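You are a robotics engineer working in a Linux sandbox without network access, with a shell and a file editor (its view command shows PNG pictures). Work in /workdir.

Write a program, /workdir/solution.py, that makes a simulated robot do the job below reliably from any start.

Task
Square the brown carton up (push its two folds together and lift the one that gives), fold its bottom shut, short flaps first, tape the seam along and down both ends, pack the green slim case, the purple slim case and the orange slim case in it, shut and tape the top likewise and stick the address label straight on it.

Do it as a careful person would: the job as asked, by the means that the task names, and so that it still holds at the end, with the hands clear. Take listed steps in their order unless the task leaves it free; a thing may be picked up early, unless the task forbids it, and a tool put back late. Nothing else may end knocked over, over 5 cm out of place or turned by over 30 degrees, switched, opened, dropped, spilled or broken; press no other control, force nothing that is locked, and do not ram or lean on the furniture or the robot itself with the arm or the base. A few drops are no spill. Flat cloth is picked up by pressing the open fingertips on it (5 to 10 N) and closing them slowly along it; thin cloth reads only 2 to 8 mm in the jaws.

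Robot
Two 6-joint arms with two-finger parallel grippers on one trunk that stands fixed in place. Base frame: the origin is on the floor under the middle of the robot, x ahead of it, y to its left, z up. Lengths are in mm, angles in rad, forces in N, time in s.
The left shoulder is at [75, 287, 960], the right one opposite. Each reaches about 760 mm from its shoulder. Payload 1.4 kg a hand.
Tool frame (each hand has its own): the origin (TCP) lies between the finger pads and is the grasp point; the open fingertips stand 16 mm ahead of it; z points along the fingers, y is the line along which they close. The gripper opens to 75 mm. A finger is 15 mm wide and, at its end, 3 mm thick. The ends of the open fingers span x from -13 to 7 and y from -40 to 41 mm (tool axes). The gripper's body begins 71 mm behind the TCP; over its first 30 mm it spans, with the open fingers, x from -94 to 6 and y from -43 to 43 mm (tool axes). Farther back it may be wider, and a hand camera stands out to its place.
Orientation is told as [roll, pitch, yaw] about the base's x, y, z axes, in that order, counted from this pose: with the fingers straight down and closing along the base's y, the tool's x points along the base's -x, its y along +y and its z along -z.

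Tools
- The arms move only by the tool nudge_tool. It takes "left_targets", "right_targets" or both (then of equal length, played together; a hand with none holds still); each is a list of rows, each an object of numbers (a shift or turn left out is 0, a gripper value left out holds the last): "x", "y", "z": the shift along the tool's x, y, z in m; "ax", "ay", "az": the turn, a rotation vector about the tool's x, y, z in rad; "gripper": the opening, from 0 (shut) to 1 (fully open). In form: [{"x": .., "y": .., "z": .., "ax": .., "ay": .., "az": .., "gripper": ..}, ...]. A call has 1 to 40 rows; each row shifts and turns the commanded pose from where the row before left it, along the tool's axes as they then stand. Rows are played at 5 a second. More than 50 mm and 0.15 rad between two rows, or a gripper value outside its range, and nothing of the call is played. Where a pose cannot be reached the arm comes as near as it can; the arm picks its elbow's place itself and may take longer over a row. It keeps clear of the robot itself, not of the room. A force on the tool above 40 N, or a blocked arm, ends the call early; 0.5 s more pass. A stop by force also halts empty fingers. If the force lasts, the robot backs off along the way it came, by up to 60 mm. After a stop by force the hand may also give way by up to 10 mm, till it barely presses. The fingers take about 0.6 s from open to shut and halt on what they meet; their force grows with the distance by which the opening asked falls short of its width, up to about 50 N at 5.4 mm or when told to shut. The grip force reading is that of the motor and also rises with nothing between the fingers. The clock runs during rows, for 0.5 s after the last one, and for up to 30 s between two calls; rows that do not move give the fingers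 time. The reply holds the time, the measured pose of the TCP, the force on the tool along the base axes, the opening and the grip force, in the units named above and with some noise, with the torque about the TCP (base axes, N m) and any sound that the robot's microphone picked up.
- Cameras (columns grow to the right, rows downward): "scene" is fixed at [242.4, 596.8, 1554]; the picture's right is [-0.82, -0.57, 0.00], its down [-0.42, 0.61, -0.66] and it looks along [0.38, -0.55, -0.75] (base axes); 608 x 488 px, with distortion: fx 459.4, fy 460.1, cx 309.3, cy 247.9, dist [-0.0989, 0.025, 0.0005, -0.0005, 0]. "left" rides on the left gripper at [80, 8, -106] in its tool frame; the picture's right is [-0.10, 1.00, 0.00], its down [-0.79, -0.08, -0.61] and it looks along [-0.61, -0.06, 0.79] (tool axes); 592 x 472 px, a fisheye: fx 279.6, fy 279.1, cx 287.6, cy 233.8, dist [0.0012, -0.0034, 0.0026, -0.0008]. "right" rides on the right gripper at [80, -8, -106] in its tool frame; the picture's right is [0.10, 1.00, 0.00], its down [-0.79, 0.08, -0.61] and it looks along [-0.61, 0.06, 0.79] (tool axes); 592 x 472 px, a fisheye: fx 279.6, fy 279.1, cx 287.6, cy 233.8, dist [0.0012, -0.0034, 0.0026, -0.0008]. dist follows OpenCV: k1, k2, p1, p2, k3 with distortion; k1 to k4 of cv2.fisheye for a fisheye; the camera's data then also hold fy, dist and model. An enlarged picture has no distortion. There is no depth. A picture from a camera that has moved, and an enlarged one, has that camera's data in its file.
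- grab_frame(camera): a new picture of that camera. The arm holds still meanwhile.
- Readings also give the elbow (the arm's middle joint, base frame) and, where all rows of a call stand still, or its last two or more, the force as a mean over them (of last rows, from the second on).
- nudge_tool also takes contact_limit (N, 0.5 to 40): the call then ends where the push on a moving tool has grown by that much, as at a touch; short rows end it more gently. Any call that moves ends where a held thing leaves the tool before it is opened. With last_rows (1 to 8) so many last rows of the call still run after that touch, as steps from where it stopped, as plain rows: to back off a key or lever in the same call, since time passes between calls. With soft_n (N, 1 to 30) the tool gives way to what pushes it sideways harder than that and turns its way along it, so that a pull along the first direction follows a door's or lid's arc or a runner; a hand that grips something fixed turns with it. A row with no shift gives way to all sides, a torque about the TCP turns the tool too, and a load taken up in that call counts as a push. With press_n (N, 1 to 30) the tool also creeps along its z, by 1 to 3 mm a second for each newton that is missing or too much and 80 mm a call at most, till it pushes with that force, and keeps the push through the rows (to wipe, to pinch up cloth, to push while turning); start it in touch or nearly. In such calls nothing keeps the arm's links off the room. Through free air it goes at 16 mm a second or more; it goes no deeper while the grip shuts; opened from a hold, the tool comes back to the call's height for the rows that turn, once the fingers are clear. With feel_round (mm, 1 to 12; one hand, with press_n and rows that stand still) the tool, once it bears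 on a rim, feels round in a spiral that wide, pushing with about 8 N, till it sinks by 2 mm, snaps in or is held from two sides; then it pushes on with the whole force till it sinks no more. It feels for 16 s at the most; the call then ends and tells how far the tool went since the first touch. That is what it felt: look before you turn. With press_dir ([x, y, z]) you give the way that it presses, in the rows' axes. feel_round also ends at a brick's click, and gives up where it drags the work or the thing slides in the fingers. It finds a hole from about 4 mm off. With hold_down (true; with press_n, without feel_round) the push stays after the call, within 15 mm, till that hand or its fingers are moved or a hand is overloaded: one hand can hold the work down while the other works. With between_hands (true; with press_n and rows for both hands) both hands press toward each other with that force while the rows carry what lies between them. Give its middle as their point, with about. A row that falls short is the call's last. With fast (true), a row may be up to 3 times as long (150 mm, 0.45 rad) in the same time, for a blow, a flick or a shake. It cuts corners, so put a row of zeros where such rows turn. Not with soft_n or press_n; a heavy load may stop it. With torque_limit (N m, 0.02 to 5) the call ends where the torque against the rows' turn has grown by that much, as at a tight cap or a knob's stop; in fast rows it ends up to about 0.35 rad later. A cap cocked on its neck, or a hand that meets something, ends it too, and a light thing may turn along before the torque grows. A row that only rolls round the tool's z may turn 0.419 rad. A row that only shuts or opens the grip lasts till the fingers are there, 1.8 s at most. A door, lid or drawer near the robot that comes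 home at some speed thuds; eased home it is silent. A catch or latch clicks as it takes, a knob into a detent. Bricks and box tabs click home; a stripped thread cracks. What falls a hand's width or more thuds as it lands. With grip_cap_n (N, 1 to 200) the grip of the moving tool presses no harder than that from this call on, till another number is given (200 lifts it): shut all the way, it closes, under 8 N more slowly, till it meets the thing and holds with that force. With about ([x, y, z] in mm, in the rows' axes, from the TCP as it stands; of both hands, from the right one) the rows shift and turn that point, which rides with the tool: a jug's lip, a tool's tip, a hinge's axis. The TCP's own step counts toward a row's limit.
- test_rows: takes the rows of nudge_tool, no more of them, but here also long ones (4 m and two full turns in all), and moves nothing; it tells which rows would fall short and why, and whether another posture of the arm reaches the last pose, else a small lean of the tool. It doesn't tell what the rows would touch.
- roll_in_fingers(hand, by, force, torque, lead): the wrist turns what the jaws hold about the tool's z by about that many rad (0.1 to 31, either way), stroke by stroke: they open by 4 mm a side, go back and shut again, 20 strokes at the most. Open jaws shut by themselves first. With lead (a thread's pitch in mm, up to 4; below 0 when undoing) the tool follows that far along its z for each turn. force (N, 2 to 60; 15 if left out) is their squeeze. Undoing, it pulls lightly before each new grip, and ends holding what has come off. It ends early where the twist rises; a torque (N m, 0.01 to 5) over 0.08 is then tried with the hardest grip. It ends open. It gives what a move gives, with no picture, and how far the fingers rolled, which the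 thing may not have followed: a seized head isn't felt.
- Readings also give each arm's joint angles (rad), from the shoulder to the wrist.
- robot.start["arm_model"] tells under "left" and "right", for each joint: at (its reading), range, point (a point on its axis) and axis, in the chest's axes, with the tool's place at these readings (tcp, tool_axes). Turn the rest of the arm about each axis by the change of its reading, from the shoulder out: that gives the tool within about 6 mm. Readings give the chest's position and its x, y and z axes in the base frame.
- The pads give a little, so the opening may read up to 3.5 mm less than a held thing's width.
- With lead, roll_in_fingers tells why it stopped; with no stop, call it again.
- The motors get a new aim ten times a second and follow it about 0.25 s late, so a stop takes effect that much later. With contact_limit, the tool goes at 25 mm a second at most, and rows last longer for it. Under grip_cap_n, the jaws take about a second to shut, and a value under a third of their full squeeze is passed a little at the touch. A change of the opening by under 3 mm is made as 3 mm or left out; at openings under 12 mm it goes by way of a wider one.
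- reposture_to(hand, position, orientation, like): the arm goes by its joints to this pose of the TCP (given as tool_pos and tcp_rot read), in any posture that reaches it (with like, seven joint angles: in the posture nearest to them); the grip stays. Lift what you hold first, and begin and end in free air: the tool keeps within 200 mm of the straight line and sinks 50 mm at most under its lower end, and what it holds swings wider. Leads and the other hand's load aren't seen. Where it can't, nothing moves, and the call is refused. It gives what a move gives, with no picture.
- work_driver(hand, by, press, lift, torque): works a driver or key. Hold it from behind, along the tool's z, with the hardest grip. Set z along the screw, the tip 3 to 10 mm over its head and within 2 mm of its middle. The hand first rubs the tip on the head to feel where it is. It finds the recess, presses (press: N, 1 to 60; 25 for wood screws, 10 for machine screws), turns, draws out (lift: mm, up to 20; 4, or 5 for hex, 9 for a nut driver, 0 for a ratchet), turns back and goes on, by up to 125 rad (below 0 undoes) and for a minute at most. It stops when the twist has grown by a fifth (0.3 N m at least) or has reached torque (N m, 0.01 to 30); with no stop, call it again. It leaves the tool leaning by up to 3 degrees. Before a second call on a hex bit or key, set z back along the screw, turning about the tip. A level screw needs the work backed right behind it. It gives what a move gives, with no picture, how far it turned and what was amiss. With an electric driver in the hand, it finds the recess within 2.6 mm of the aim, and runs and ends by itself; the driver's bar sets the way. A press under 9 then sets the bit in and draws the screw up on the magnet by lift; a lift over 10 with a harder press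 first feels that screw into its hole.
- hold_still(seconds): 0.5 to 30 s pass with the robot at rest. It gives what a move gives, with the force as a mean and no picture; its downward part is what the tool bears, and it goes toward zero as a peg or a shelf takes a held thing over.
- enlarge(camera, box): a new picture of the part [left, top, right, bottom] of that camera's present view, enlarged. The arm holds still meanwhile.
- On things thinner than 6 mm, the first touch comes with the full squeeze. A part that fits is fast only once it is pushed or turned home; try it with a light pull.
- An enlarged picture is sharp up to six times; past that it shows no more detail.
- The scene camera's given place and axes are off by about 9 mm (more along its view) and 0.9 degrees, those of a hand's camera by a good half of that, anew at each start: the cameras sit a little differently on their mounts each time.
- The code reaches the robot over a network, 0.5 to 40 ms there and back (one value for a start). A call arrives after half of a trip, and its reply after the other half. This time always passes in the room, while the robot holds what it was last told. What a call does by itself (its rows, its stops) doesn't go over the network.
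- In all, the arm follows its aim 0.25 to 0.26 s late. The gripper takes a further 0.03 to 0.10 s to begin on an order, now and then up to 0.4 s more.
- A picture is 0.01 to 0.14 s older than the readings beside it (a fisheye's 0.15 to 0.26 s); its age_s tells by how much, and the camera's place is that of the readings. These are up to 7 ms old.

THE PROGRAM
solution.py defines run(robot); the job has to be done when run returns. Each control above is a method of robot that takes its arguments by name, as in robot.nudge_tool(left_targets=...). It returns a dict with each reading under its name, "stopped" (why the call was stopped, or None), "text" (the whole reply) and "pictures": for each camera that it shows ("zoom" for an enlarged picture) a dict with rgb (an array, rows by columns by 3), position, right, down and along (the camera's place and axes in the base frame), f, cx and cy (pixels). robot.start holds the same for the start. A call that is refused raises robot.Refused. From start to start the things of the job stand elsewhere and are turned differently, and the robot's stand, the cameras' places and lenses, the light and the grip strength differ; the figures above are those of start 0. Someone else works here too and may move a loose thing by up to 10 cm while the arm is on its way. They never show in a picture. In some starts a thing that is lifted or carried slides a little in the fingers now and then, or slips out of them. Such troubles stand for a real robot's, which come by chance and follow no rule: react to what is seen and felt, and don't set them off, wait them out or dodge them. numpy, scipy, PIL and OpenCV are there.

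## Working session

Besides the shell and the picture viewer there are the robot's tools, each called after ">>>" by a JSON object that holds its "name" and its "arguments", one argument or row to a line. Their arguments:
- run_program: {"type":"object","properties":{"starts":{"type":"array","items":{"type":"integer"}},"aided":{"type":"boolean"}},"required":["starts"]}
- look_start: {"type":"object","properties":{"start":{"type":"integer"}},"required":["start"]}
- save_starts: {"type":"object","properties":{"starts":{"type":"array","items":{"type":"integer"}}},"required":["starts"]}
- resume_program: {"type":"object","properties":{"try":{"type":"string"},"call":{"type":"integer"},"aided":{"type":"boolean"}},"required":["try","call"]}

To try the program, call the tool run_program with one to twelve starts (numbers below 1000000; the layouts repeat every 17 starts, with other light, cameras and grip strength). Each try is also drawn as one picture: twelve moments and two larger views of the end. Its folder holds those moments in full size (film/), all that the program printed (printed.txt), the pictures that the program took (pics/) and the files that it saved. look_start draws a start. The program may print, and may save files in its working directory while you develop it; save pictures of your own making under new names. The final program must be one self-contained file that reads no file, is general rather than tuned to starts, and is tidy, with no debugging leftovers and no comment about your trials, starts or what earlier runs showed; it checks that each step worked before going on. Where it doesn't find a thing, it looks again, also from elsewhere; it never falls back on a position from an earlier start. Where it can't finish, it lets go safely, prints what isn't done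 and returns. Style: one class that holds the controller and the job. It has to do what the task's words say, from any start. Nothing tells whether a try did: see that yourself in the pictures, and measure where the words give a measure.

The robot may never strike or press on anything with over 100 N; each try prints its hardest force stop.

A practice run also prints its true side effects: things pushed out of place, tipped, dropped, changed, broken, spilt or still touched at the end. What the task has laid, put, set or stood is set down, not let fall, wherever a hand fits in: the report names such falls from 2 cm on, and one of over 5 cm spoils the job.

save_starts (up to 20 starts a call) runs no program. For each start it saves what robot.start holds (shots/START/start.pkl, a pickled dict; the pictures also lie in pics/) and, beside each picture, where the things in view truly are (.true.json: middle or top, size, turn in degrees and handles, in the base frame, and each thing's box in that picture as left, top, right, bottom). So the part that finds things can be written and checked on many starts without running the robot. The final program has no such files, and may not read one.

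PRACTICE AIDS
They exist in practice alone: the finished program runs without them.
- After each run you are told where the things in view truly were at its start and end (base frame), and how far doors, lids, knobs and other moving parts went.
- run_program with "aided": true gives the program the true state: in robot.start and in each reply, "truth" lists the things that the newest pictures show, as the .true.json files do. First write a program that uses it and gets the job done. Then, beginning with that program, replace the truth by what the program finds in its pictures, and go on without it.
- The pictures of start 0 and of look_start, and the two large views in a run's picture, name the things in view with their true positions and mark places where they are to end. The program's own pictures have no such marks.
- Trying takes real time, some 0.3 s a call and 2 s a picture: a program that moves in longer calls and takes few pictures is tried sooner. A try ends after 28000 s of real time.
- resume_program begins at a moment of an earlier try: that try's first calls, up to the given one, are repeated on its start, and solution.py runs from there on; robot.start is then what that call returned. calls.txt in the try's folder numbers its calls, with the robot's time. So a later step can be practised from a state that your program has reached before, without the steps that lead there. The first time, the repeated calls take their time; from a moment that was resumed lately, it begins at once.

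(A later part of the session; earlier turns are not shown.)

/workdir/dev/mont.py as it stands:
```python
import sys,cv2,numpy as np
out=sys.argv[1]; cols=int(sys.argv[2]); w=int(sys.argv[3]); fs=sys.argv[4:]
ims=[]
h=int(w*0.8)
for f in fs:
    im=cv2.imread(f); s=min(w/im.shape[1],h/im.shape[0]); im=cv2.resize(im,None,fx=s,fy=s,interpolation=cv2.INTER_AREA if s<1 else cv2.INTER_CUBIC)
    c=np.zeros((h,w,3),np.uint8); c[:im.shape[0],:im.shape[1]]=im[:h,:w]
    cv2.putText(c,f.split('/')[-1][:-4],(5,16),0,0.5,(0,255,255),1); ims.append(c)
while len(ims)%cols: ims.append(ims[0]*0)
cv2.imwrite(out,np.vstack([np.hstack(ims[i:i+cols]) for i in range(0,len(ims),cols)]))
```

```bash
cd /workdir; cat dev/kin.py dev/base.py dev/mo.py
```

```text
import numpy as np
from scipy.spatial.transform import Rotation as Ro
PI=np.pi
R0=np.diag([-1.,1,-1])
LO=np.array([-2.583,-1.536,0.035,-1.536,0.035,-2.059]);HI=np.array([3.019,2.059,3.054,1.536,3.107,2.059])
SG={'left':1,'right':-1}
def rot(axis,a):
    axis=np.asarray(axis,float); return Ro.from_rotvec(axis/np.linalg.norm(axis)*a).as_matrix()
def Rx(a): return rot([1,0,0],a)
def Ry(a): return rot([0,1,0],a)
def Rz(a): return rot([0,0,1],a)
def rv(R): return Ro.from_matrix(R).as_rotvec()
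def rpy2R(r): return Ro.from_euler('xyz',r).as_matrix()@R0
def R2rpy(R): return Ro.from_matrix(R@R0).as_euler('xyz')
def unit(v): v=np.asarray(v,float); return v/np.linalg.norm(v)
def frame(z,y=None,x=None):
    z=unit(z)
    if y is not None:
        y=unit(np.asarray(y,float)-z*np.dot(y,z)); x=np.cross(y,z)
    else:
        x=unit(np.asarray(x,float)-z*np.dot(x,z)); y=np.cross(z,x)
    return np.c_[x,y,z]
def chain(h,q):
    s=SG[h]; b=np.array([60,300*s,960.])
    A=Rz(-s*q[0]); p2=b+A@[20,0,0]
    B=A@Ry(q[1]); p3=p2+B@[0,0,264]
    C=B@Ry(q[2]); p4=p3+C@[-60,0,245]
    D=C@Ry(q[3]); p5=p4+D@[0,0,74]
    E=D@Rx(-s*(q[4]-PI/2))
    F=E@Rz(-s*q[5])
    p=p5+F@[44,0,166.3]
    return [b,p2,p3,p4,p5,p5],[np.array([0,0,-s]),A[:,1],A[:,1],A[:,1],-s*D[:,0],-s*E[:,2]],p,F
def fk(h,q): return chain(h,q)[2:]
def jac(h,q):
    P,A,p,_=chain(h,q)
    return np.array([np.r_[np.cross(a,(p-o)/1000),a] for o,a in zip(P,A)]).T
def ik(h,p,R):
    """joint angles and margin to limits (rad; reach counted as well)"""
    s=SG[h]; w=np.asarray(p)-R@[44,0,166.3]-[60,300*s,960]
    yaw=np.arctan2(w[1],w[0]); M=Rz(-yaw)@R; z=M[:,2]
    pitch=np.arctan2(z[0],z[2])
    if pitch<-0.5: pitch+=2*PI
    side=-np.arcsin(np.clip(z[1],-1,1))
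    N=Rx(-side)@Ry(-pitch)@M; roll=np.arctan2(N[1,0],N[0,0])
    r=np.hypot(w[0],w[1])-20-74*np.sin(pitch); zz=w[2]-74*np.cos(pitch)
    L=np.hypot(60,245); d=np.hypot(r,zz)
    c=(d*d-264**2-L*L)/(2*264*L)
    e=np.arccos(np.clip(c,-1,1))
    q2=np.arctan2(r,zz)-np.arctan2(L*np.sin(e),264+L*np.cos(e)); q3=e+np.arctan2(60,245)
    q=np.array([-s*yaw,q2,q3,pitch-q2-q3,PI/2-s*side,-s*roll])
    return q,min((q-LO).min(),(HI-q).min(),(264+L-d)/100)
def q6(j): j=list(j); return np.array(j[:2]+j[3:])
if __name__=='__main__':
    import pickle
    for s in (0,3,8):
        d=pickle.load(open(f'/workdir/shots/{s}/start.pkl','rb'))
        for h in SG:
            q=q6(d[h+'_joint angles']); p,R=fk(h,q)
            print(p-d[h+'_tool_pos'],rv(R@rpy2R(d[h+'_tcp_rot']).T),np.abs(ik(h,p,R)[0]-q).max())
    rng=np.random.default_rng(0)
    for h in SG:
        q=np.array([.3,.5,1.4,.6,.7,1.1]); p,R=fk(h,q); print(ik(h,p,R))
        J=jac(h,q)
        for i in range(6):
            dq=np.zeros(6);dq[i]=1e-5;p1,R1=fk(h,q+dq); assert np.allclose(np.r_[(p1-p)/1000,rv(R1@R.T)]/1e-5,J[:,i],atol=1e-3),i
KP=np.array([80,80,80,10,10,10.])
def pushing(h,p,R,F,at=(0,0,0),T=(0,0,0)):
    """commanded pose that makes the tool at (p,R) exert F at tool point at"""
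    q,_=ik(h,p,R); F=np.asarray(F,float)
    return fk(h,q+jac(h,q).T@np.r_[F,np.cross(R@np.asarray(at,float)/1000,F)+T]/KP)
import numpy as np, pickle, os, sys, json, cv2
from kin import *
np.set_printoptions(precision=1,suppress=True,linewidth=170)
H=('left','right')
def V(*a): return np.array(a,float)
D=np.radians
class Base:
    def __init__(s,robot,resume=None):
        s.robot=robot; s.r={}; s.n=0; s.hist=[]; s.lf=open('log.txt','w'); s.truth={}
        s.r.update(robot.start)
        if resume:
            t,c=resume
            for e in pickle.load(open(f'/workdir/runs/{t}/hist.pkl','rb')):
                if e['n']<=c: s.r={**s.r,**e['r']}; s.cmd=dict(e['cmd']); s.hist.append(e)
            s.n=c
        else:
            s.cmd={h:s.pose(h) for h in H}
        s.note_truth(robot.start)
    def note_truth(s,r):
        for t in r.get('truth') or []: s.truth[t['name']]=t
    def log(s,*a): print(*a,file=s.lf,flush=True)
    def pose(s,h): return np.array(s.r[h+'_tool_pos']),rpy2R(s.r[h+'_tcp_rot'])
    def call(s,name,**k):
        r=getattr(s.robot,name)(**k); s.n+=1
        s.r.update({a:b for a,b in r.items() if a not in('pictures',)}); s.note_truth(r)
        s.last=r
        return r
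    def record(s,tag=''):
        s.hist.append(dict(n=s.n,tag=tag,cmd=dict(s.cmd),r={a:b for a,b in s.r.items() if a not in('pictures','arm_model')}))
        pickle.dump(s.hist,open('hist.pkl','wb'))
    def show(s,tag,hands):
        for h in hands:
            p,R=s.pose(h); c,C=s.cmd[h]
            s.log(f"#{s.n} t={s.r['clock']} {tag} {h[0]} p{p} e{p-c} r{np.degrees(rv(R@C.T))} F{np.array(s.r[h+'_force'])} g{s.r[h+'_grip_width']}/{s.r[h+'_grip_force']}")
        for l in s.last['text'].split('\n'):
            if not l.startswith(('clock','stops so','left_','right_','chest','left joints','right joints')): s.log('     >>',l[:260])
    def play(s,tag='',**k):
        """left/right: list of (p,R,grip or None), one per row"""
        paths={h:k.pop(h) for h in H if h in k}; paths={h:v for h,v in paths.items() if v}
        n=max(len(v) for v in paths.values())
        for h in paths: paths[h]=list(paths[h])+[paths[h][-1]]*(n-len(paths[h]))
        for i0 in range(0,n,40):
            args={}
            for h,v in paths.items():
                p,R=s.cmd[h]; rows=[]
                for w in v[i0:i0+40]:
                    d=R.T@(w[0]-p)/1000; a=rv(R.T@w[1])
                    row=dict(zip(('x','y','z','ax','ay','az'),map(float,np.r_[d,a])))
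                    if len(w)>2 and w[2] is not None: row['gripper']=float(np.clip(w[2]/75,0,1))
                    rows.append(row); p,R=w[0],w[1]
                args[h+'_targets']=rows
            r=s.call('nudge_tool',**args,**k)
            free=not(r['stopped'] or 'press_n' in k or 'soft_n' in k)
            for h,v in paths.items():
                w=v[min(i0+40,n)-1]
                s.cmd[h]=(np.array(w[0]),w[1]) if free else s.resync(h,v[i0:i0+40])
            s.record(tag); s.show(tag,paths)
            if r['stopped']: return r
        return r
    def resync(s,h,v):
        p,R=s.pose(h)
        if 'now the measured' in s.last['text']: return p,R
        pts=[s.cmd[h]]+[w[:2] for w in v]; best=(1e9,None)
        for a,b in zip(pts,pts[1:]):
            d=b[0]-a[0]; t=np.clip((p-a[0])@d/max(d@d,1e-9),0,1); c=a[0]+t*d
            if np.linalg.norm(p-c)<best[0]: best=(np.linalg.norm(p-c),(c,a[1]@Ro.from_rotvec(t*rv(a[1].T@b[1])).as_matrix()))
        return best[1] if best[0]<8 else (p,best[1][1])
    def seg(s,a,b,step=30,turn=0.12,n=None):
        d=b[0]-a[0]; w=rv(a[1].T@b[1])
        n=n or max(1,int(np.ceil(max(np.linalg.norm(d)/step,np.linalg.norm(w)/turn))))
        g=b[2] if len(b)>2 else None
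        return [(a[0]+d*i/n,a[1]@Ro.from_rotvec(w*i/n).as_matrix(),g) for i in range(1,n+1)]
    def go(s,tag='',step=30,turn=0.12,rest=1,**k):
        """left/right: waypoint or list of waypoints (p,R[,grip])"""
        W={h:(k.pop(h)) for h in H if h in k}
        W={h:([v] if isinstance(v,tuple) else v) for h,v in W.items()}
        m=max(map(len,W.values())); cur={h:s.cmd[h] for h in W}; P={h:[] for h in W}
        for i in range(m):
            nx={}
            for h,v in W.items():
                w=v[min(i,len(v)-1)]
                nx[h]=(cur[h][0] if w[0] is None else np.array(w[0],float),cur[h][1] if w[1] is None else w[1],w[2] if len(w)>2 else None)
            n=max(len(s.seg(cur[h],nx[h],step,turn)) for h in W)
            for h in W: P[h]+=s.seg(cur[h],nx[h],n=n); cur[h]=nx[h]
        for h in W:
            mg=min(ik(h,w[0],w[1])[1] for w in P[h])
            if mg<0: s.log('   !! margin',h,round(mg,2),np.round(ik(h,*min(P[h],key=lambda w:ik(h,w[0],w[1])[1])[:2])[0],2).tolist())
            P[h]+=[P[h][-1]]*rest
        return s.play(tag,**P,**k)
    def grip(s,h,w,rows=3,**k): return s.play('grip',**{h:[(*s.cmd[h],w)]*rows},**k)
    def by(s,h,d,tag='by',**k): return s.go(tag,**{h:(s.cmd[h][0]+d,None)},**k)
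    def jump(s,h,p,R,**k):
        r=s.call('reposture_to',hand=h,position=[float(a) for a in p],orientation=[float(a) for a in R2rpy(R)],**k)
        s.cmd[h]=(np.array(p,float),R); s.record('jump'); s.show('jump',[h]); return r
    def wait(s,t):
        s.call('hold_still',seconds=t); s.record('wait'); s.show('wait',H)
    def pic(s,cam,name=None,box=None):
        r=s.call('enlarge',camera=cam,box=[int(b) for b in box]) if box is not None else s.call('grab_frame',camera=cam)
        s.record('pic'); p=r['pictures']['zoom' if box is not None else cam]
        nm=f'p{s.n:03d}_{name or cam}'
        cv2.imwrite(nm+'.png',p['rgb'][:,:,::-1]); pickle.dump(dict(p,truth=r.get('truth')),open(nm+'.pkl','wb'))
        if r.get('truth'):
            s.log(f'#{s.n} T',' | '.join(f"{t['name'].replace('brown carton ','').replace(' flap','')}:"+(f"{t['now']:.0f}" if 'now' in t else f"{[int(x) for x in t.get('centre',t.get('top'))]} y{t['yaw']:.0f} t{t.get('tilt')}") for t in r['truth'] if s.keep(t['name'])))
        return p
    def keep(s,n): return 'carton' in n or 'gun' in n
    def zoom(s,p,half,name=None):
        c=s.robot.start['pictures']['scene'] if 'scene' in (s.robot.start.get('pictures') or {}) else s.scene
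        u=project(c,[p])[0]; d=(np.asarray(p)-c['position'])@c['along']; w=half*c['f']/d
        x0=np.clip(u[0]-w,0,608-2*w); y0=np.clip(u[1]-w*.8,0,488-1.6*w)
        return s.pic('scene',name or 'zoom',[max(x0,0),max(y0,0),min(x0+2*w,608),min(y0+1.6*w,488)])
def project(c,P):
    P=np.asarray(P,float)-c['position']; x=P@c['right'];y=P@c['down'];z=P@c['along']
    m=c.get('model')
    if m=='fisheye':
        r=np.hypot(x,y)+1e-9; t=np.arctan2(r,z); k=c['dist']; td=t*(1+k[0]*t**2+k[1]*t**4+k[2]*t**6+k[3]*t**8); x,y=x/r*td,y/r*td
    else:
        x,y=x/z,y/z
        if m:
            k=c['dist']; r2=x*x+y*y; f=1+k[0]*r2+k[1]*r2**2+k[4]*r2**3
            x,y=x*f+2*k[2]*x*y+k[3]*(r2+2*x*x),y*f+k[2]*(r2+2*y*y)+2*k[3]*x*y
    return np.stack([c['f']*x+c['cx'],c.get('fy',c['f'])*y+c['cy']],-1)
def rays(c,U):
    U=np.asarray(U,float).reshape(-1,2); x=(U[:,0]-c['cx'])/c['f']; y=(U[:,1]-c['cy'])/c.get('fy',c['f']); m=c.get('model')
    if m=='fisheye':
        td=np.hypot(x,y)+1e-9; t=td.copy(); k=c['dist']
        for _ in range(6): t=td/(1+k[0]*t**2+k[1]*t**4+k[2]*t**6+k[3]*t**8)
        d=np.c_[x/td*np.sin(t),y/td*np.sin(t),np.cos(t)]
    else:
        if m: x,y=cv2.undistortPoints(np.c_[x,y][:,None],np.eye(3),np.array(c['dist']))[:,0].T
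        d=np.c_[x,y,np.ones_like(x)]
    d=d@np.array([c['right'],c['down'],c['along']]); return d/np.linalg.norm(d,axis=1)[:,None]
def onz(c,U,z):
    d=rays(c,U); return c['position']+d*((z-c['position'][2])/d[:,2])[:,None]
def mk(robot,start,resume=None,cls=Base):
    b=cls(robot,resume); b.scene=pickle.load(open(f'/workdir/shots/{start}/start.pkl','rb'))['pictures']['scene']; return b
def hz(b,h,P,half,name=None):
    """enlarge hand camera round a point"""
    p,R=b.pose(h); s=SG[h]
    c=dict(position=p+R@V(80,8*s,-106),right=R@V(-.1*s,1,0),down=R@V(-.79,-.08*s,-.61),along=R@V(-.61,-.06*s,.79),f=279.6,cx=287.6,cy=233.8,model='fisheye',dist=[0,0,0,0])
    u=project(c,[P])[0]; x0=np.clip(u[0]-half,0,592-2*half); y0=np.clip(u[1]-half*.8,0,472-1.6*half)
    return b.pic(h,name or h+'z',[x0,y0,x0+2*half,y0+1.6*half])
TIP=V(-3,0,16)
def tip(p,R,t=TIP): return (np.array(p,float)-R@t,R)
DB=np.array([.007,.022,.013,.015,.01,.016])
def settle(b,h,p,R,tol=1.5,n=6):
    """bring the read pose onto (p,R)"""
    qd,_=ik(h,p,R)
    for i in range(n):
        pm,Rm=b.pose(h)
        if np.linalg.norm(pm-p)<tol and np.linalg.norm(rv(Rm@R.T))<0.012: break
        q,_=ik(h,pm,Rm); qc,_=ik(h,*b.cmd[h]); e=qd-q; lead=qc-q
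        lead=np.where(np.abs(e)<0.0015,lead*0.7,np.where(lead*e>0,lead,np.sign(e)*DB*0.6))
        b.go('settle',**{h:fk(h,qd+lead)},rest=1)
ROLLER=V(186.5,34.5,0); GCOM=V(75,-15,0)
def gunR(psi,lean):
    m=V(np.cos(psi),np.sin(psi),0); return frame(V(m[1],-m[0],0),x=-V(0,0,1)*np.cos(lean)-m*np.sin(lean))
def gunpose(c,psi,lean,F=(0,0,0),h='left',W=5.):
    R=gunR(psi,lean); p=np.asarray(c,float)-R@ROLLER
    return pushing(h,p,R,np.asarray(F,float)+V(0,0,W),ROLLER,np.cross(R@(GCOM-ROLLER)/1000,V(0,0,W)))
def gun_truth(b):
    t=b.truth['red tape gun']; return np.array(t['centre']),Rz(D(t['yaw']))
def lookat(h,P,cam,up=(0,0,1)):
    """tool pose whose camera at cam looks at P (picture's down toward -up)"""
    s=SG[h]; a=unit(np.asarray(P,float)-cam); d=unit(-(np.asarray(up,float)-a*np.dot(up,a)))
    A=unit(V(-.61,-.06*s,.79)); Dn=V(-.79,-.08*s,-.61); Dn=unit(Dn-A*(Dn@A))
    R=np.c_[np.cross(d,a),d,a]@np.c_[np.cross(Dn,A),Dn,A].T
    return (cam-R@V(80,8*s,-106),R)
def viewpose(h,P,cam,minz=790):
    best=None; a=unit(np.asarray(P,float)-cam)
    for off in (0,-.3,.3,-.6,.6):
      for r in np.arange(-PI,PI,.2):
        p,R=lookat(h,P,cam,rot(a,r)@V(0,0,1)); R=R@Ry(off); p=cam-R@V(80,8*SG[h],-106)
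        m=min(ik(h,p,R)[1],.3)-.2*abs(off)-.02*abs(r)+min(0,p[2]-minz)/50
        if best is None or m>best[0]: best=(m,p,R)
    return best[1:]
def jgo(b,tag='',dq=.1,**k):
    W={h:k.pop(h) for h in H if h in k}; Q={h:(ik(h,*b.cmd[h])[0],ik(h,*w[:2])[0]) for h,w in W.items()}
    n=max(int(np.ceil(np.abs(q1-q0).max()/dq)) for q0,q1 in Q.values())+1
    return b.go(tag,step=49,turn=.149,**{h:[(*fk(h,q0+(q1-q0)*t),W[h][2] if len(W[h])>2 else None) for t in np.linspace(0,1,n+1)[1:]] for h,(q0,q1) in Q.items()},**k)
"""motion layer: aims are wanted poses + force; friction and load are fed forward"""
from base import *
LEAD={'left':np.array([[8.3,22.5,12,18,19,16],[-3.8,-21,-25.5,-15.5,-15,-14]])/1000,
      'right':np.array([[5.2,18.5,13.5,16.5,16,14],[-7.8,-22,-16.5,-19,-20.5,-17]])/1000}
Z3=np.zeros(3); UP=V(0,0,1)
class Aim:
    """tool point `at` placed at `p`, pushing with force F there"""
    def __init__(s,p,R,at=Z3,F=Z3,grip=None,T=None):
        s.R=R; s.at=np.asarray(at,float); s.p=np.asarray(p,float); s.F=np.asarray(F,float); s.grip=grip
    @property
    def tcp(s): return s.p-s.R@s.at
    def but(s,d=Z3,**k):
        return Aim(**{**dict(p=s.p+d,R=s.R,at=s.at,F=s.F,grip=None),**k})
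def stand(h,a):
    c=a.tcp+a.R@V(85,8*SG[h],-120); return max(c[0]-178,c[2]-872)/100
class Mo(Base):
    def __init__(s,robot,resume=None):
        Base.__init__(s,robot,resume)
        s.aim={h:Aim(*s.pose(h)) for h in H}; s.lead={h:np.zeros(6) for h in H}; s.load={h:(0,Z3) for h in H}; s.mem={}
        if resume and 'aim' in s.hist[-1]:
            e=s.hist[-1]; s.aim={h:Aim(**e['aim'][h]) for h in H}; s.lead=dict(e['lead']); s.load=dict(e['load']); s.mem=dict(e.get('mem',{})); s.truth={**e.get('truth',{}),**s.truth}
        elif resume:
            for h in H: s.lead[h]=np.clip(ik(h,*s.cmd[h])[0]-ik(h,*s.pose(h))[0],LEAD[h][1],LEAD[h][0])
    def record(s,tag=''):
        s.hist.append(dict(n=s.n,tag=tag,cmd=dict(s.cmd),aim={h:dict(vars(a)) for h,a in s.aim.items()},lead=dict(s.lead),load=dict(s.load),mem=dict(s.mem),truth=dict(s.truth),r={a:b for a,b in s.r.items() if a not in('pictures','arm_model','truth')}))
        pickle.dump(s.hist,open('hist.pkl','wb'))
    def point(s,h,at=None):
        p,R=s.pose(h); return p+R@(s.aim[h].at if at is None else at)
    def show(s,tag,hands):
        for h in hands:
            a=s.aim[h]; p,R=s.pose(h); c=p+R@a.at
            s.log(f"#{s.n} t={s.r['clock']} {tag} {h[0]} p{c} e{c-a.p} r{np.degrees(rv(R@a.R.T))} F{np.round(s.r[h+'_force']).astype(int)} g{s.r[h+'_grip_width']}".replace('  ',' '))
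        for l in s.last['text'].split('\n'):
            if not l.startswith(('clock','stops so','left_','right_','chest','left joints','right joints')): s.log('     >>',l[:260])
    def command(s,h,a,q):
        W,com=s.load[h]; lift=W*UP
        wrench=np.r_[a.F+lift,(np.cross(a.R@a.at,a.F)+np.cross(a.R@com,lift))/1000]
        return fk(h,np.clip(q+s.lead[h]+jac(h,q).T@wrench/KP,LO+.002,HI-.002))
    def between(s,h,a,b,t,joint):
        pa=a.tcp+a.R@b.at
        if joint:
            p,R=fk(h,(1-t)*ik(h,a.tcp,a.R)[0]+t*ik(h,b.tcp,b.R)[0]); p=p+R@b.at
        else: p,R=pa+t*(b.p-pa),a.R@Ro.from_rotvec(t*rv(a.R.T@b.R)).as_matrix()
        return Aim(p,R,b.at,a.F+t*(b.F-a.F),b.grip)
    def move(s,tag='',step=25,turn=.1,rest=1,joint=False,**k):
        W={h:k.pop(h) for h in H if h in k}; W={h:[v] if isinstance(v,Aim) else list(v) for h,v in W.items()}
        rows={h:[] for h in W}; worst=9; cur=dict(s.cmd); Q={h:ik(h,s.aim[h].tcp,s.aim[h].R)[0] for h in W}
        for i in range(max(map(len,W.values()))):
            A={h:s.aim[h] for h in W}; B={h:v[min(i,len(v)-1)] for h,v in W.items()}
            n=max(max(np.linalg.norm(B[h].p-A[h].tcp-A[h].R@B[h].at)/step,np.linalg.norm(rv(A[h].R.T@B[h].R))/turn,np.linalg.norm(B[h].F-A[h].F)/4,
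                  np.abs(ik(h,B[h].tcp,B[h].R)[0]-Q[h]).max()/turn*joint,1) for h in W); n=int(np.ceil(n-1e-6))
            for j in range(1,n+1):
                nx={}
                for h in W:
                    a=s.between(h,A[h],B[h],j/n,joint); q,m=ik(h,a.tcp,a.R); m=min(m,stand(h,a)); dq=q-Q[h]; Q[h]=q
                    if m<worst: worst=m; wq=(h,q)
                    s.lead[h]=np.clip(s.lead[h]+dq*12,np.minimum(LEAD[h][1]*.9,s.lead[h]),np.maximum(LEAD[h][0]*.9,s.lead[h]))
                    nx[h]=(*s.command(h,a,q),a.grip)
                m=max(len(s.seg(cur[h],nx[h],49,.148)) for h in W)
                for h in W: rows[h]+=s.seg(cur[h],nx[h],n=m); cur[h]=nx[h]
            for h in W: s.aim[h]=B[h]
        if worst<0.05: s.log('   !! margin',tag,wq[0],round(worst,2),np.round(wq[1],2).tolist())
        if worst<-0.03: raise RuntimeError('margin '+tag)
        r=s.play(tag,**{h:v+[v[-1]]*rest for h,v in rows.items()},**k)
        if 'out of reach' in r['text']: raise RuntimeError('reach '+tag+str([l for l in r['text'].split(chr(10)) if 'reach' in l]))
        if r['stopped']:
            for h in H: s.aim[h]=Aim(s.point(h),s.pose(h)[1],s.aim[h].at); s.lead[h]=np.zeros(6); s.cmd[h]=s.pose(h)
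        return r
    def settle(s,*hands,tol=1.2,n=4):
        for _ in range(n):
            todo={}
            for h in hands:
                a=s.aim[h]; p,R=s.pose(h); d=a.p-p-R@a.at
                if np.linalg.norm(d)<tol: continue
                e=ik(h,a.tcp,a.R)[0]-ik(h,p,R)[0]; L=s.lead[h]
                now=L+e
                s.lead[h]=np.where(np.abs(e)<.002,L,np.where(e*now>0,np.where(np.abs(now)>.006,L+e,np.where(e>0,*LEAD[h])*.7),np.where(e>0,*LEAD[h])*.7))
                s.lead[h]=np.clip(s.lead[h],LEAD[h][1]*2.2,LEAD[h][0]*2.2); todo[h]=a
            if not todo: break
            s.move('settle',**todo)
    def extra(s,h):
        """force at the aim's point that the arm exerts beyond friction and load"""
        a=s.aim[h]; p,R=s.pose(h); q=ik(h,p,R)[0]; qc=ik(h,*s.cmd[h])[0]-s.lead[h]
        J=jac(h,q); J=J[:3]+np.cross(J[3:].T,R@a.at/1000).T; W,com=s.load[h]
        tau=qc-q-jac(h,q).T@np.r_[W*UP,np.cross(R@com,W*UP)/1000]/KP
        return np.linalg.solve(J@(J.T/KP[:,None]),J@tau)
    def track(s,tag,steps,top=20,**k):
        """follow the steps one call each, carrying the force found so far forward"""
        for st in steps:
            for h,a in st.items():
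                F=s.extra(h); F=s.aim[h].F+.9*(F-s.aim[h].F); a.F=F*min(1,top/max(np.linalg.norm(F),1e-6))
            r=s.move(tag,**st,**k)
            if r['stopped']: break
        return r
    def grip(s,h,w,rows=3,**k): return s.move('grip',rest=rows,**{h:s.aim[h].but(grip=w)},**k)
    def by(s,h,d,tag='by',**k): return s.move(tag,**{h:s.aim[h].but(d)},**k)
    def T(s,name): return s.truth['brown carton'+(' '+name if name else '')]
def finger(side,w): return V(-3,side*(w/2+1),16)
def pinchR(h,e,gam,eps):
    """e: unit axis from right to left; tool leans gam toward d(eps)"""
    fw=np.cross(e,UP); d=fw*np.cos(eps)-UP*np.sin(eps); n=-SG[h]*e
    return frame(n*np.cos(gam)+d*np.sin(gam),x=d*np.cos(gam)-n*np.sin(gam))
END=V(-3,0,16)
```

```bash
cd /workdir; cat dev/clear.py dev/job.py dev/s3.py dev/s4a.py dev/last.sh
```

```text
from mo import *
def hand_points(h,w):
    P=[]
    for z,x0,t in((16,-5,2),(6,-14,4),(-4,-23,5.5),(-12,-31,7),(-22,-40,11),(-33,-50,16),(-44,-70,21),(-51,-95,24),(-64,-95,26)):
        for x in np.linspace(x0,7,2+int((7-x0)/12)):
            for sd in(1,-1): P+=[(x,sd*(w/2+.1),z),(x,sd*(w/2+t),z)]
    P+=[(x,y,z) for x in np.linspace(-97,7,8) for y in np.linspace(-44,44,8) for z in(-70,-90)]
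    P+=[(-46+29*np.cos(a),29*np.sin(a),z) for a in np.arange(0,6.28,.5) for z in(-105,-125,-145,-170,-195)]
    P+=[(x,8*SG[h],-126) for x in range(-15,75,10)]+[(85+a,8*SG[h]+y,-126+c) for a,c in((16,0),(-16,0),(0,16),(0,-16)) for y in(-12,12)]
    return np.array(P,float)
def world(h,a,w): return hand_points(h,w)@a.R.T+a.tcp
def boxd(P,c,R,half):
    q=np.abs((P-c)@R)-half; return np.linalg.norm(np.maximum(q,0),axis=1)+np.minimum(q.max(1),0)
def carton(c,R,up=(0,0,0,0),dn=(0,0,0,0)):
    """panels; R columns: seam dir, across, axis up. flap angles: +u,-u (short), +v,-v (long)"""
    out={}
    for i,(n,ax,d,hh,wd,fw) in enumerate((('u+',V(1,0,0),110,47,85,79),('u-',V(-1,0,0),110,47,85,79),('v+',V(0,1,0),86,50.5,110,104),('v-',V(0,-1,0),86,50.5,110,104))):
        t=np.cross(UP,ax); out[n]=(c+R@ax*d,R@np.c_[ax,t,UP],V(1.8,wd,hh))
        for sg,A,nm in((1,up,'^'),(-1,dn,'_')):
            a=D(A[i]); dr=sg*UP*np.cos(a)-ax*np.sin(a); out[n+nm]=(c+R@(ax*d+sg*UP*hh+dr*43),R@np.c_[np.cross(t,dr),t,dr],V(1.8,fw,43))
    return out
def gaps(h,a,w,panels,lim=12):
    P=world(h,a,w); o=[]
    for n,bx in panels.items():
        d=boxd(P,*bx); i=d.argmin()
        if d[i]<lim: o.append('%s %.0f@%s'%(n,d[i],hand_points(h,w)[i].astype(int).tolist()))
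    if P[:,2].min()<745: o.append('table %.0f'%(P[:,2].min()-740))
    return o
from mo import *
def az(a): return V(np.cos(a),np.sin(a),0)
class Job(Mo):
    quiet=False
    def keep(s,n): return False if s.quiet else n in('brown carton','brown carton left wall')
    def show(s,*a):
        if not s.quiet or s.last['stopped']: Mo.show(s,*a)
    def flat(s):
        """fold A, and unit vector from C to A"""
        s.truth={}; s.pic('scene')
        L={'':(0,0),'left wall':(25,0),'back wall':(-170,0),'right wall':(-195,0)}
        for n,(o,d) in dict(front=(0,94),left=(25,90),back=(-170,94),right=(-195,90)).items(): L[n+' top flap']=(o,d); L[n+' bottom flap']=(o,-d)
        for cam in H+(None,):
            P=[(complex(L[n][1],L[n][0]),complex(*s.T(n)['centre'][:2])) for n in L if ('brown carton '+n).strip() in s.truth]
            if len(P)>2 or not cam: break
            s.pic(cam)
        a,b=np.array(P).T; r=((b-b.mean())*np.conj(a-a.mean())).sum(); r/=abs(r); A=b.mean()+r*(110j-a.mean())
        return V(A.real,A.imag,742),V(-r.imag,r.real,0)
    def tilted(s,h,e,t,pitch=0):
        fw=np.cross(e,UP); return rot(e,D(-pitch))@rot(fw,D(-SG[h]*t))@np.c_[-fw,e,-UP]
    def drag(s,A1,e1):
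        A,e=s.flat()
        if np.linalg.norm(A-A1)<10 and e@e1>.999: return A,e
        def both(A,e,z,F): return {h:Aim(A-e*d+UP*z,s.tilted(h,e,22,15),TIP,-UP*F,0) for h,d in(('left',25),('right',235))}
        s.move('above',**both(A,e,60,0)); s.move('press',**both(A,e,8,6),step=15)
        p0={h:s.point(h) for h in H}; a0=both(A,e,8,6); a1=both(A1,e1,8,6); want={h:p0[h]+a1[h].p-a0[h].p for h in H}
        for h in H: d=a1[h].p-a0[h].p; a1[h].F=a1[h].F+3*d/(np.linalg.norm(d)+5)
        s.move('drag',**a1,step=10)
        for _ in range(2):
            er={h:(want[h]-s.point(h))*V(1,1,0) for h in H}
            if max(map(np.linalg.norm,er.values()))<5: break
            s.move('more',**{h:s.aim[h].but(er[h]) for h in H},step=6)
        s.move('ease',**{h:Aim(s.point(h),s.aim[h].R,TIP,-2*UP) for h in H}); s.move('lift',**{h:s.aim[h].but(UP*80+SG[h]*e1*60,F=Z3) for h in H})
        return s.flat()
def margin(h,a): return min(ik(h,a.tcp,a.R)[1],stand(h,a)+.15)
def best(h,aims,enough=.22):
    """first aim with enough room to the joint limits, else the roomiest"""
    return max(aims,key=lambda a:min(margin(h,a),enough))
class Dry(Job):
    def play(s,tag='',**k):
        for h in H:
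            if h in k:
                a=s.aim[h]; s.cmd[h]=k[h][-1][:2]; s.r[h+'_tool_pos']=a.tcp; s.r[h+'_tcp_rot']=R2rpy(a.R)
                s.log(tag,h[0],a.p,'m%.2f'%margin(h,a),np.round(ik(h,a.tcp,a.R)[0],2).tolist())
        s.last=dict(stopped=None,text=''); return s.last
    def log(s,*a): print(*a)
    def pic(s,*a,**k): pass
    def wait(s,t): pass
class Fake:
    def __init__(s,n): s.start=pickle.load(open(f'/workdir/shots/{n}/start.pkl','rb'))
def start(robot,n,resume=None):
    if robot is None: os.chdir('/tmp'); return mk(Fake(n),n,resume,Dry)
    return mk(robot,n,resume,Job)
def square(s,A,e,yc,wR=19,F=16):
    fw=np.cross(e,UP); RL=s.tilted('left',e,22); RR=s.tilted('right',e,23); f=V(-3,wR/2+2.2,16)
    C=A-e*390; C[2]=740+(wR+4.4)*np.sin(D(23))
    s.move(left=Aim(A+e*10+UP*50,RL,TIP,grip=0),right=Aim(C-e*6+UP*50,RR,f,grip=wR))
    s.move(left=Aim(A+e*10,RL,TIP,(0,0,-3)),right=Aim(C-e*6,RR,f,(0,0,-3)),step=12)
    s.move('touch',left=Aim(A-e*2,RL,TIP,-2*e-3*UP),right=Aim(C+e*2,RR,f,2*e-3*UP),step=6); C=s.point('right'); A=s.point('left')
    s.move('squeeze',left=Aim(A,RL,TIP,-F*e-4*UP),right=Aim(C,RR,f,F*e-4*UP))
    s.mem['sq']=(A,C,e,f); arc(s,yc)
def arc(s,yc,F=16,skip=0,hold=0):
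    A,C,e,f=s.mem['sq']; B=(A-220*e+C+170*e)/2; B[2]=C[2]-6; go=yc+85-B[1]
    def both(th,ro,F,tl,tr,k=0):
        o=B+e*go*k; a=o+217*(e*np.cos(D(ro))+UP*np.sin(D(ro))); c=o+168*(-e*np.cos(D(th-ro))+UP*np.sin(D(th-ro))); u=unit(c-a)*F
        c[2]=max(c[2],B[2]+6)
        P=range(0,50,5) if th>20 else [0]
        return dict(left=best('left',[Aim(a,s.tilted('left',e,tl,p),TIP,u-UP*(3 if ro==0 else 1)) for p in P]),right=best('right',[Aim(c,s.tilted('right',e,tr,p),f,-u-UP*(ro>0)) for p in P]))
    def seq(*L): return {h:[both(*l)[h] for l in L] for h in H}
    if not skip: s.move('arc',**seq((8,0,F,22,23),(15,0,F-1,22,28),(25,0,11,22,35)),step=7); s.pic('right')
    if not skip: s.move('arc',**seq((40,8,8,30,42,.1),(60,24,6,45,50,.3),(90,38,4.5,55,55,.6),(110,45,4,60,58,.8),(128,50,4,62,60,1)),step=10); s.pic('right'); s.pic('left')
    if hold: s.wait(hold)
    s.move('back',**seq((108,46,1.5,60,55,1)),step=10); s.pic('right')
    s.move('roll',**seq((106,75,1.5,52,45,1),(102,100,1,45,38,1)),step=10); s.pic('right'); s.pic('left')
    L=s.aim['left']
    s.move('off',left=[L.but(e*25+UP*25,F=Z3),L.but(e*130+UP*30,F=Z3,R=s.tilted('left',e,45,25))],right=[s.aim['right'].but(-e*15+UP*5,F=Z3),s.aim['right'].but(-e*50+UP*90,F=Z3)],step=12); s.wait(2); s.zoom(V(435,100,820),260); s.pic('right')
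Job.square=square
def pinch(c,e,half,gam,eps,F,w=60,grip=None):
    return {h:Aim(c+SG[h]*e*half,pinchR(h,e,D(gam),D(eps)),END,-SG[h]*e*F,grip) for h in H}
def seqs(L): return {h:[l[h] for l in L] for h in H}
from clear import *
def leaned(x,top):
    """tool down with its x toward `x`, then its top leaned by the horizontal vector `top` (degrees)"""
    R=frame(-UP,x=x); n=np.linalg.norm(top)
    return rot(np.cross(UP,top),D(n))@R if n>1e-6 else R
def flaps(b,end='bottom'):
    return ' '.join('%s %.0f'%(n[0],b.T(f'{n} {end} flap')['now']) for n in('left','right','front','back'))+' sq %.0f'%b.T('left wall')['now']
def boxpose(b):
    f,k,l,r=(V(*b.T(n)['centre']) for n in('','back wall','left wall','right wall')); u=unit((l-r)*V(1,1,0)); u*=np.sign(u[0]+u[1]); return (f+k+l+r)/4,u,np.cross(UP,u)
def see(b,tag,end='bottom',cams=('scene',)):
    for c in cams: b.pic(c)
    if not isinstance(b,Dry): c,u,v=boxpose(b); b.log(tag,'t%.0f'%b.r['clock'],c,'psi %.0f'%np.degrees(np.arctan2(u[1],u[0])),flaps(b,end),'tilt',b.T('')['tilt'])
def onflap(h,hinge,inward,th,r,R,w=0,out=0,at=TIP):
    """closed hand touching the outer face of a flap folded by th"""
    t=D(th); d=UP*np.cos(t)+inward*np.sin(t); n=UP*np.sin(t)-inward*np.cos(t)
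    P=(hand_points(h,w)-at)@R.T; P=P[P@d+r<86]
    return Aim(hinge+d*r+n*(out+2-(P@n).min()),R,at,grip=w)
def flapdirs(inward,th): t=D(th); return UP*np.cos(t)+inward*np.sin(t),UP*np.sin(t)-inward*np.cos(t)
def flapR(inward,x,tilt,lean):
    """tool x toward x (along the hinge), top leaned toward x by lean, then toward inward by tilt"""
    return rot(np.cross(UP,inward),D(tilt))@leaned(x,x*lean)
def clamp(hinge,inward,x,th,tilt,lean,w,r=70,N=0,Fr=0,out=0,grip=None):
    """the outer finger's tip on the flap's outer face"""
    d,n=flapdirs(inward,th); R=flapR(inward,x,tilt,lean); side=np.sign(-R[:,1]@inward)
    return Aim(hinge+d*r+n*(1.8+out),R,V(0,side*w/2,15),-n*N-d*Fr,w if grip is None else grip)
import sys; sys.path.insert(0,'/workdir/dev')
from job import *
def run(robot):
    b=start(robot,4,('040_start4',33))
    def hold(x,y,psi,al,pitch,up=0,back=0,grip=None,wide=86):
        Z=Rz(D(psi)); G=V(x,y,740+up+262*np.sin(D(al))+168*np.cos(D(al)))-Z@Ry(D(al))@V(back,0,0)
        return {h:Aim(G+Z@V(0,SG[h]*wide,0),Z@Ry(D(pitch-90))@R0,grip=grip) for h in H}
    b.move('clear',right=b.aim['right'].but(V(-20,-40,70)),left=b.aim['left'].but(V(-40,40,0)))
    b.move('ready',**hold(313,80,1,0,40,up=40,back=32,grip=40,wide=130),joint=True)
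    if robot:
      p0,Rc=b.cmd['right']
      for y in (0,-150,-300):
        for z in (790,830,870,900,930):
          R=Ry(D(-45))@R0; rows=[]; p,Rp=p0,Rc
          for x in range(190,40,-5):
            t=V(x,y,z)-R@V(80,-8,-106); d=Rp.T@(t-p)/1000; rows.append(dict(zip(('x','y','z','ax','ay','az'),map(float,np.r_[d,rv(Rp.T@R)])))); p,Rp=t,R
          r=b.call('test_rows',right_targets=rows); b.log(y,z,r['text'][:170].replace('\n',' '))
    b.move('ready',**hold(313,80,1,0,25,back=32)); b.settle(*H); b.pic('left'); b.pic('right')
    b.move('in',**hold(313,80,1,0,25),step=12)
    b.move('grip',**hold(313,80,1,0,25,grip=0),rest=6,grip_cap_n=20); b.pic('left')
    b.move('s1',**seqs([hold(320,70,1,15,40,5),hold(330,60,1,30,55,8),hold(340,50,1,45,68,0)]),step=15); b.pic('scene')
    for h in H:
        b.grip(h,16); b.move('re',**{h:hold(340,50,1,45,25)[h]}); b.grip(h,0,rows=6)
    b.pic('scene')
    b.move('s2',**seqs([hold(360,50,5,60,40,10),hold(390,50,10,75,55,12),hold(430,50,15,90,68,12),hold(430,50,15,90,68,-2)]),step=15); b.pic('scene')
    b.move('open',**hold(430,50,15,90,68,grip=40),rest=3); b.move('off',**hold(430,50,15,90,60,back=50)); b.pic('scene'); b.pic('right')
if __name__=='__main__': run(None)
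import sys; sys.path.insert(0,'/workdir/dev')
from job import *
def run(robot):
    b=start(robot,4,('047_start4',75)); b.quiet=True
    c,u,v=boxpose(b); B=np.c_[u,v,UP]
    def rep(tag,hs=H):
        see(b,tag); b.log('     ',*[f'{h[0]} e{(b.point(h)-b.aim[h].p)@B} F{b.extra(h)@B} w{b.r[h+"_grip_width"]}' for h in hs])
    def long(th,w,r=66,grip=None,N=0): return {h:clamp(c+SG[h]*v*86+UP*50.5,-SG[h]*v,-u,th,th*.8,20,w,r,out=(w-3.5)/2,grip=grip,N=N) for h in H}
    b.move('over',**long(0,40,110)); b.move('down',**long(0,40)); b.move('grip',**long(0,3.5,grip=0),rest=5,grip_cap_n=10)
    b.move('splay',**long(-20,3.5,grip=0,N=-5)); rep('20')
    b.track('splay',[long(t,3.5,grip=0) for t in(-35,-50,-60,-60)]); rep('60'); b.wait(5)
    b.move('back',**long(-30,3.5,grip=0)); b.move('open',**long(-30,40),rest=3); b.move('up',**long(-30,40,130)); rep('splayed')
    b.move('park',**{h:Aim(V(330,SG[h]*260,1060),leaned(V(-1,0,0),V(-15,SG[h]*10,0)),TIP) for h in H})
    for h in ('right','left'):
        s=SG[h]; c,u,v=boxpose(b); hg=c+s*u*108+UP*47
        def sh(th,w,**k): return clamp(hg,-s*u,s*v,th,np.interp(th,[0,40,90],[8,25,0] if s>0 else [-12,5,-10]),np.interp(th,[0,90],[20,8]),w,**k)
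        b.move('over',**{h:sh(0,40,r=115,out=18)}); b.move('down',**{h:sh(0,40,out=18)}); b.move('grip',**{h:sh(0,3.5,grip=0)},rest=5,grip_cap_n=10); rep('grip',[h])
        b.move('fold',**{h:sh(10,4,grip=0,N=2,Fr=4)}); rep('10',[h])
        b.move('fold',**{h:sh(25,6,grip=0,N=5,Fr=5)}); rep('25',[h])
        b.move('fold',**{h:sh(45,9,grip=0,N=7,Fr=4)}); rep('45',[h])
        b.move('open',**{h:sh(50,30,N=7,Fr=3)}); rep('50',[h])
        b.track('fold',[{h:sh(t,30)} for t in (65,80,90,90)]); rep('90',[h])
        if h=='right':
          for hold in (0,10,20,60,120):
            while hold>0: b.wait(min(hold,30)); hold-=30
            a=b.aim[h]; b.move('back',**{h:[sh(t,30,out=6) for t in (70,45)]}); rep('free',[h])
            b.move('again',**{h:[sh(70,30,N=4),a]}); b.track('fold',[{h:sh(90,30)}])
        b.track('fold',[{h:sh(t,30)} for t in (100,110,120,120)]); rep('120',[h]); b.wait(20); rep('waited',[h])
        b.move('back',**{h:[sh(t,30,out=6) for t in (100,80,60)]+[Aim(V(330,s*100,1060),leaned(V(-1,0,0),V(-15,s*10,0)),TIP),Aim(V(330,s*260,1060),leaned(V(-1,0,0),V(-15,s*10,0)),TIP)]}); rep('free',[h])
if __name__=='__main__': run(None)
#!/bin/bash
# usage: last.sh [cols] [width]  -> prints log of the newest run, montage in dev/a.png
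cd /workdir; d=$(ls -d runs/*/ | tail -1); echo $d; cat $d/log.txt | cut -c1-${3:-330}; grep -A30 Traceback $d/printed.txt | tail -1
ls $d/p[0-9]*.png >/dev/null 2>&1 && python3 dev/mont.py dev/a.png ${1:-4} ${2:-400} $d/p[0-9]*.png
```

>>> {"name": "resume_program", "arguments": {
  "try": "052_start4",
  "call": 91,
  "aided": true
}}

```text
start 4: the program crashed; ended at 327 s after 40 calls; force stops 0; side effects: none; picture: runs/053_start4/film.png
truly, at the start (base frame, mm): brown carton middle [435.0, 235.0, 742.0], turned -90.0 degrees; green slim case middle [317.0, -175.0, 759.0], turned -90.0 degrees; brown carton inside top [390.0, 235.0, 828.0], turned -90.0 degrees; purple slim case middle [401.0, -175.0, 759.0], turned -90.0 degrees; orange slim case middle [485.0, -175.0, 759.0], turned -90.0 degrees; address label middle [605.0, -180.0, 815.0], turned -90.0 degrees; brown carton right bottom flap middle [345.0, 40.0, 745.0], turned to -0.0 degrees (shut 90.0, open 0.0); brown carton back bottom flap middle [341.0, 65.0, 752.0], turned to 0.0 degrees (shut 90.0, open 0.0); brown carton back wall middle [435.0, 65.0, 752.0], turned to 178.0 degrees (shut 90.0, open 0.0); brown carton front bottom flap middle [341.0, 235.0, 742.0], turned to 0.0 degrees (shut 90.0, open 0.0); brown carton left bottom flap middle [345.0, 260.0, 749.0], turned to 0.0 degrees (shut 90.0, open 0.0); brown carton back top flap middle [529.0, 65.0, 752.0], turned to 0.0 degrees (shut 90.0, open 0.0); brown carton left wall middle [435.0, 260.0, 749.0], turned to 2.0 degrees (shut 90.0, open 0.0); label feeder middle [631.0, -180.0, 777.0], turned -90.0 degrees; brown carton front top flap middle [529.0, 235.0, 742.0], turned to 0.0 degrees (shut 90.0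, open 0.0); brown carton left top flap middle [525.0, 260.0, 749.0], turned to 0.0 degrees (shut 90.0, open 0.0)
truly, at the end (base frame, mm): brown carton middle [431.0, 152.0, 876.0], turned -159.0 degrees; green slim case middle [317.0, -175.0, 759.0], turned -90.0 degrees; brown carton inside top [462.0, 71.0, 921.0], turned -159.0 degrees; purple slim case middle [401.0, -175.0, 759.0], turned -90.0 degrees; orange slim case middle [485.0, -175.0, 759.0], turned -90.0 degrees; address label middle [605.0, -180.0, 815.0], turned -90.0 degrees; brown carton right bottom flap middle [364.0, 33.0, 965.0], turned to 14.7 degrees (shut 90.0, open 0.0); brown carton right wall middle [354.0, 29.0, 876.0], turned to 87.1 degrees (shut 90.0, open 0.0); brown carton back wall middle [486.0, -13.0, 876.0], turned to 92.9 degrees (shut 90.0, open 0.0); brown carton front bottom flap middle [424.0, 169.0, 966.0], turned to -25.4 degrees (shut 90.0, open 0.0); brown carton back bottom flap middle [492.0, -30.0, 966.0], turned to -25.7 degrees (shut 90.0, open 0.0); brown carton left bottom flap middle [546.0, 104.0, 963.0], turned to 24.2 degrees (shut 90.0, open 0.0); brown carton right top flap middle [355.0, 30.0, 787.0], turned to 1.3 degrees (shut 90.0, open 0.0); brown carton left wall middle [563.0, 110.0, 876.0], turned to 87.1 degrees (shut 90.0, open 0.0); brown carton front top flap middle [431.0, 152.0, 783.0], turned to 0.2 degrees (shut 90.0, open 0.0); brown carton back top flap middle [485.0, -13.0, 783.0], turned to 0.5 degrees (shut 90.0, open 0.0)
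truly, parts that move: brown carton right bottom flap turns from 90 (shut) to 0 (open) degrees: -0 at the start, -0 to 32.7 on the way, 14.7 at the end; brown carton back bottom flap turns from 90 (shut) to 0 (open) degrees: 0 at the start, -51.1 to 0 on the way, -25.7 at the end; brown carton back wall turns from 90 (shut) to 0 (open) degrees: 178 at the start, 86.9 to 178 on the way, 92.9 at the end; brown carton front bottom flap turns from 90 (shut) to 0 (open) degrees: 0 at the start, -51.2 to 0.7 on the way, -25.4 at the end; brown carton left bottom flap turns from 90 (shut) to 0 (open) degrees: 0 at the start, 0 to 39.3 on the way, 24.2 at the end; brown carton back top flap turns from 90 (shut) to 0 (open) degrees: 0 at the start, 0 to 1.4 on the way, 0.5 at the end; brown carton left wall turns from 90 (shut) to 0 (open) degrees: 2 at the start, 2 to 93.1 on the way, 87.1 at the end; brown carton front top flap turns from 90 (shut) to 0 (open) degrees: 0 at the start, -1.1 to 0.2 on the way, 0.2 at the end
Traceback (most recent call last):
  File "solution.py", line 23, in run
    b.track('fold',[short(t) for t in (105,120,120)]); rep('120'); b.wait(20); rep('waited')
    ~~~~~~~^^^^^^^^^^^^^^^^^^^^^^^^^^^^^^^^^^^^^^^^^^
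  File "/workdir/dev/mo.py", line 92, in track
    r=s.move(tag,**st,**k)
  File "/workdir/dev/mo.py", line 65, in move
    if 'out of reach' in r['text']: raise RuntimeError('reach '+tag+str([l for l in r['text'].split(chr(10)) if 'reach' in l]))
                                    ^^^^^^^^^^^^^^^^^^^^^^^^^^^^^^^^^^^^^^^^^^^^^^^^^^^^^^^^^^^^^^^^^^^^^^^^^^^^^^^^^^^^^^^^^^^
RuntimeError: reach fold['right hand out of reach, approached as far as the arm can: row 2 (row 2: the arm would meet the other arm; short by 3.0 mm and 0.035 rad)']
```

```bash
cd /workdir; dev/last.sh 5 320 | grep -v " T "
```

```text
runs/053_start4/
start t148 [381.  35. 876.] psi 19 l 9 r 7 f -25 b -26 sq 88 tilt 90
      l e[ 0.3 -2.4 -2.5] F[-2.9  0.7  0.7] r e[ 0.4 -3.2 -3.4] F[1.2 0.2 1. ]
20 t150 [386.8  37.  876. ] psi 22 l 28 r 15 f -25 b -26 sq 89 tilt 90
      l e[-1.6  2.7 -9.6] F[-5.2  0.3  0.8] r e[-4.1 -4.4 -7.9] F[ 4.7  0.3 -0.5]
held 35 t151 [386.5  38.  876. ] psi 22 l 39 r 33 f -25 b -26 sq 89 tilt 90
      l e[-2.   0.5  2.6] F[-4.6 -0.1 -0.5] r e[-1.9 -2.4 -3.3] F[ 4.8  0.5 -0.2]
held 50 t152 [425.5  57.2 876. ] psi 21 l 24 r 16 f -25 b -26 sq 89 tilt 90
      l e[-22.8   1.4  -4.9] F[-1.   0.  -0.6] r e[11.6  4.4 14. ] F[ 2.3  0.1 -0.9]
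held 70 t153 [437.8  62.  876. ] psi 21 l 24 r 16 f -25 b -26 sq 89 tilt 90
      l e[-17.1   6.3  -6.5] F[ 1.1 -0.4  0.1] r e[6.9 0.7 4.6] F[ 0.2 -0.  -0.2]
held 90 t154 [441.8  63.2 876. ] psi 21 l 24 r 16 f -25 b -26 sq 89 tilt 90
      l e[-4.6 -0.7 -0.6] F[ 1.6 -0.2  0. ] r e[-2.4  0.6  0.6] F[ 1.9  0.1 -1.3]
90 t155 [443.   63.8 876. ] psi 21 l 24 r 16 f -25 b -26 sq 89 tilt 90
      l e[-1.5  0.2 -0.5] F[ 1.8 -0.2  0.1] r e[-1.3  0.5 -1. ] F[ 2.1  0.  -1.2]
free t156 [443.   63.8 876. ] psi 21 l 24 r 16 f -25 b -26 sq 89 tilt 90
      l e[ 2.2 -3.7  0.4] F[-0.4  0.6  0.4] r e[-0.3 -3.5 -2.8] F[-0.5  0.4  0.7]
free t176 [445.5  64.8 876. ] psi 21 l 24 r 16 f -25 b -26 sq 89 tilt 90
      l e[ 0.1 -0.9 -1.6] F[-0.2  0.3  0.6] r e[ 0.7 -2.3  0.4] F[-0.1  0.4 -0.1]
free t227 [445.5  64.8 876. ] psi 21 l 24 r 16 f -25 b -26 sq 89 tilt 90
      l e[ 1.2 -2.9 -1.2] F[-0.3  0.6  0.7] r e[ 0.3 -2.7 -1.8] F[-0.6  0.3  0.6]
free t323 [445.5  64.8 876. ] psi 21 l 24 r 16 f -25 b -26 sq 89 tilt 90
      l e[ 3.4 -4.4 -0.6] F[-0.7  0.9  0.8] r e[ 1.9 -2.   1.9] F[-0.3  0.4 -0.3]
RuntimeError: reach fold['right hand out of reach, approached as far as the arm can: row 2 (row 2: the arm would meet the other arm; short by 3.0 mm and 0.035 rad)']
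```

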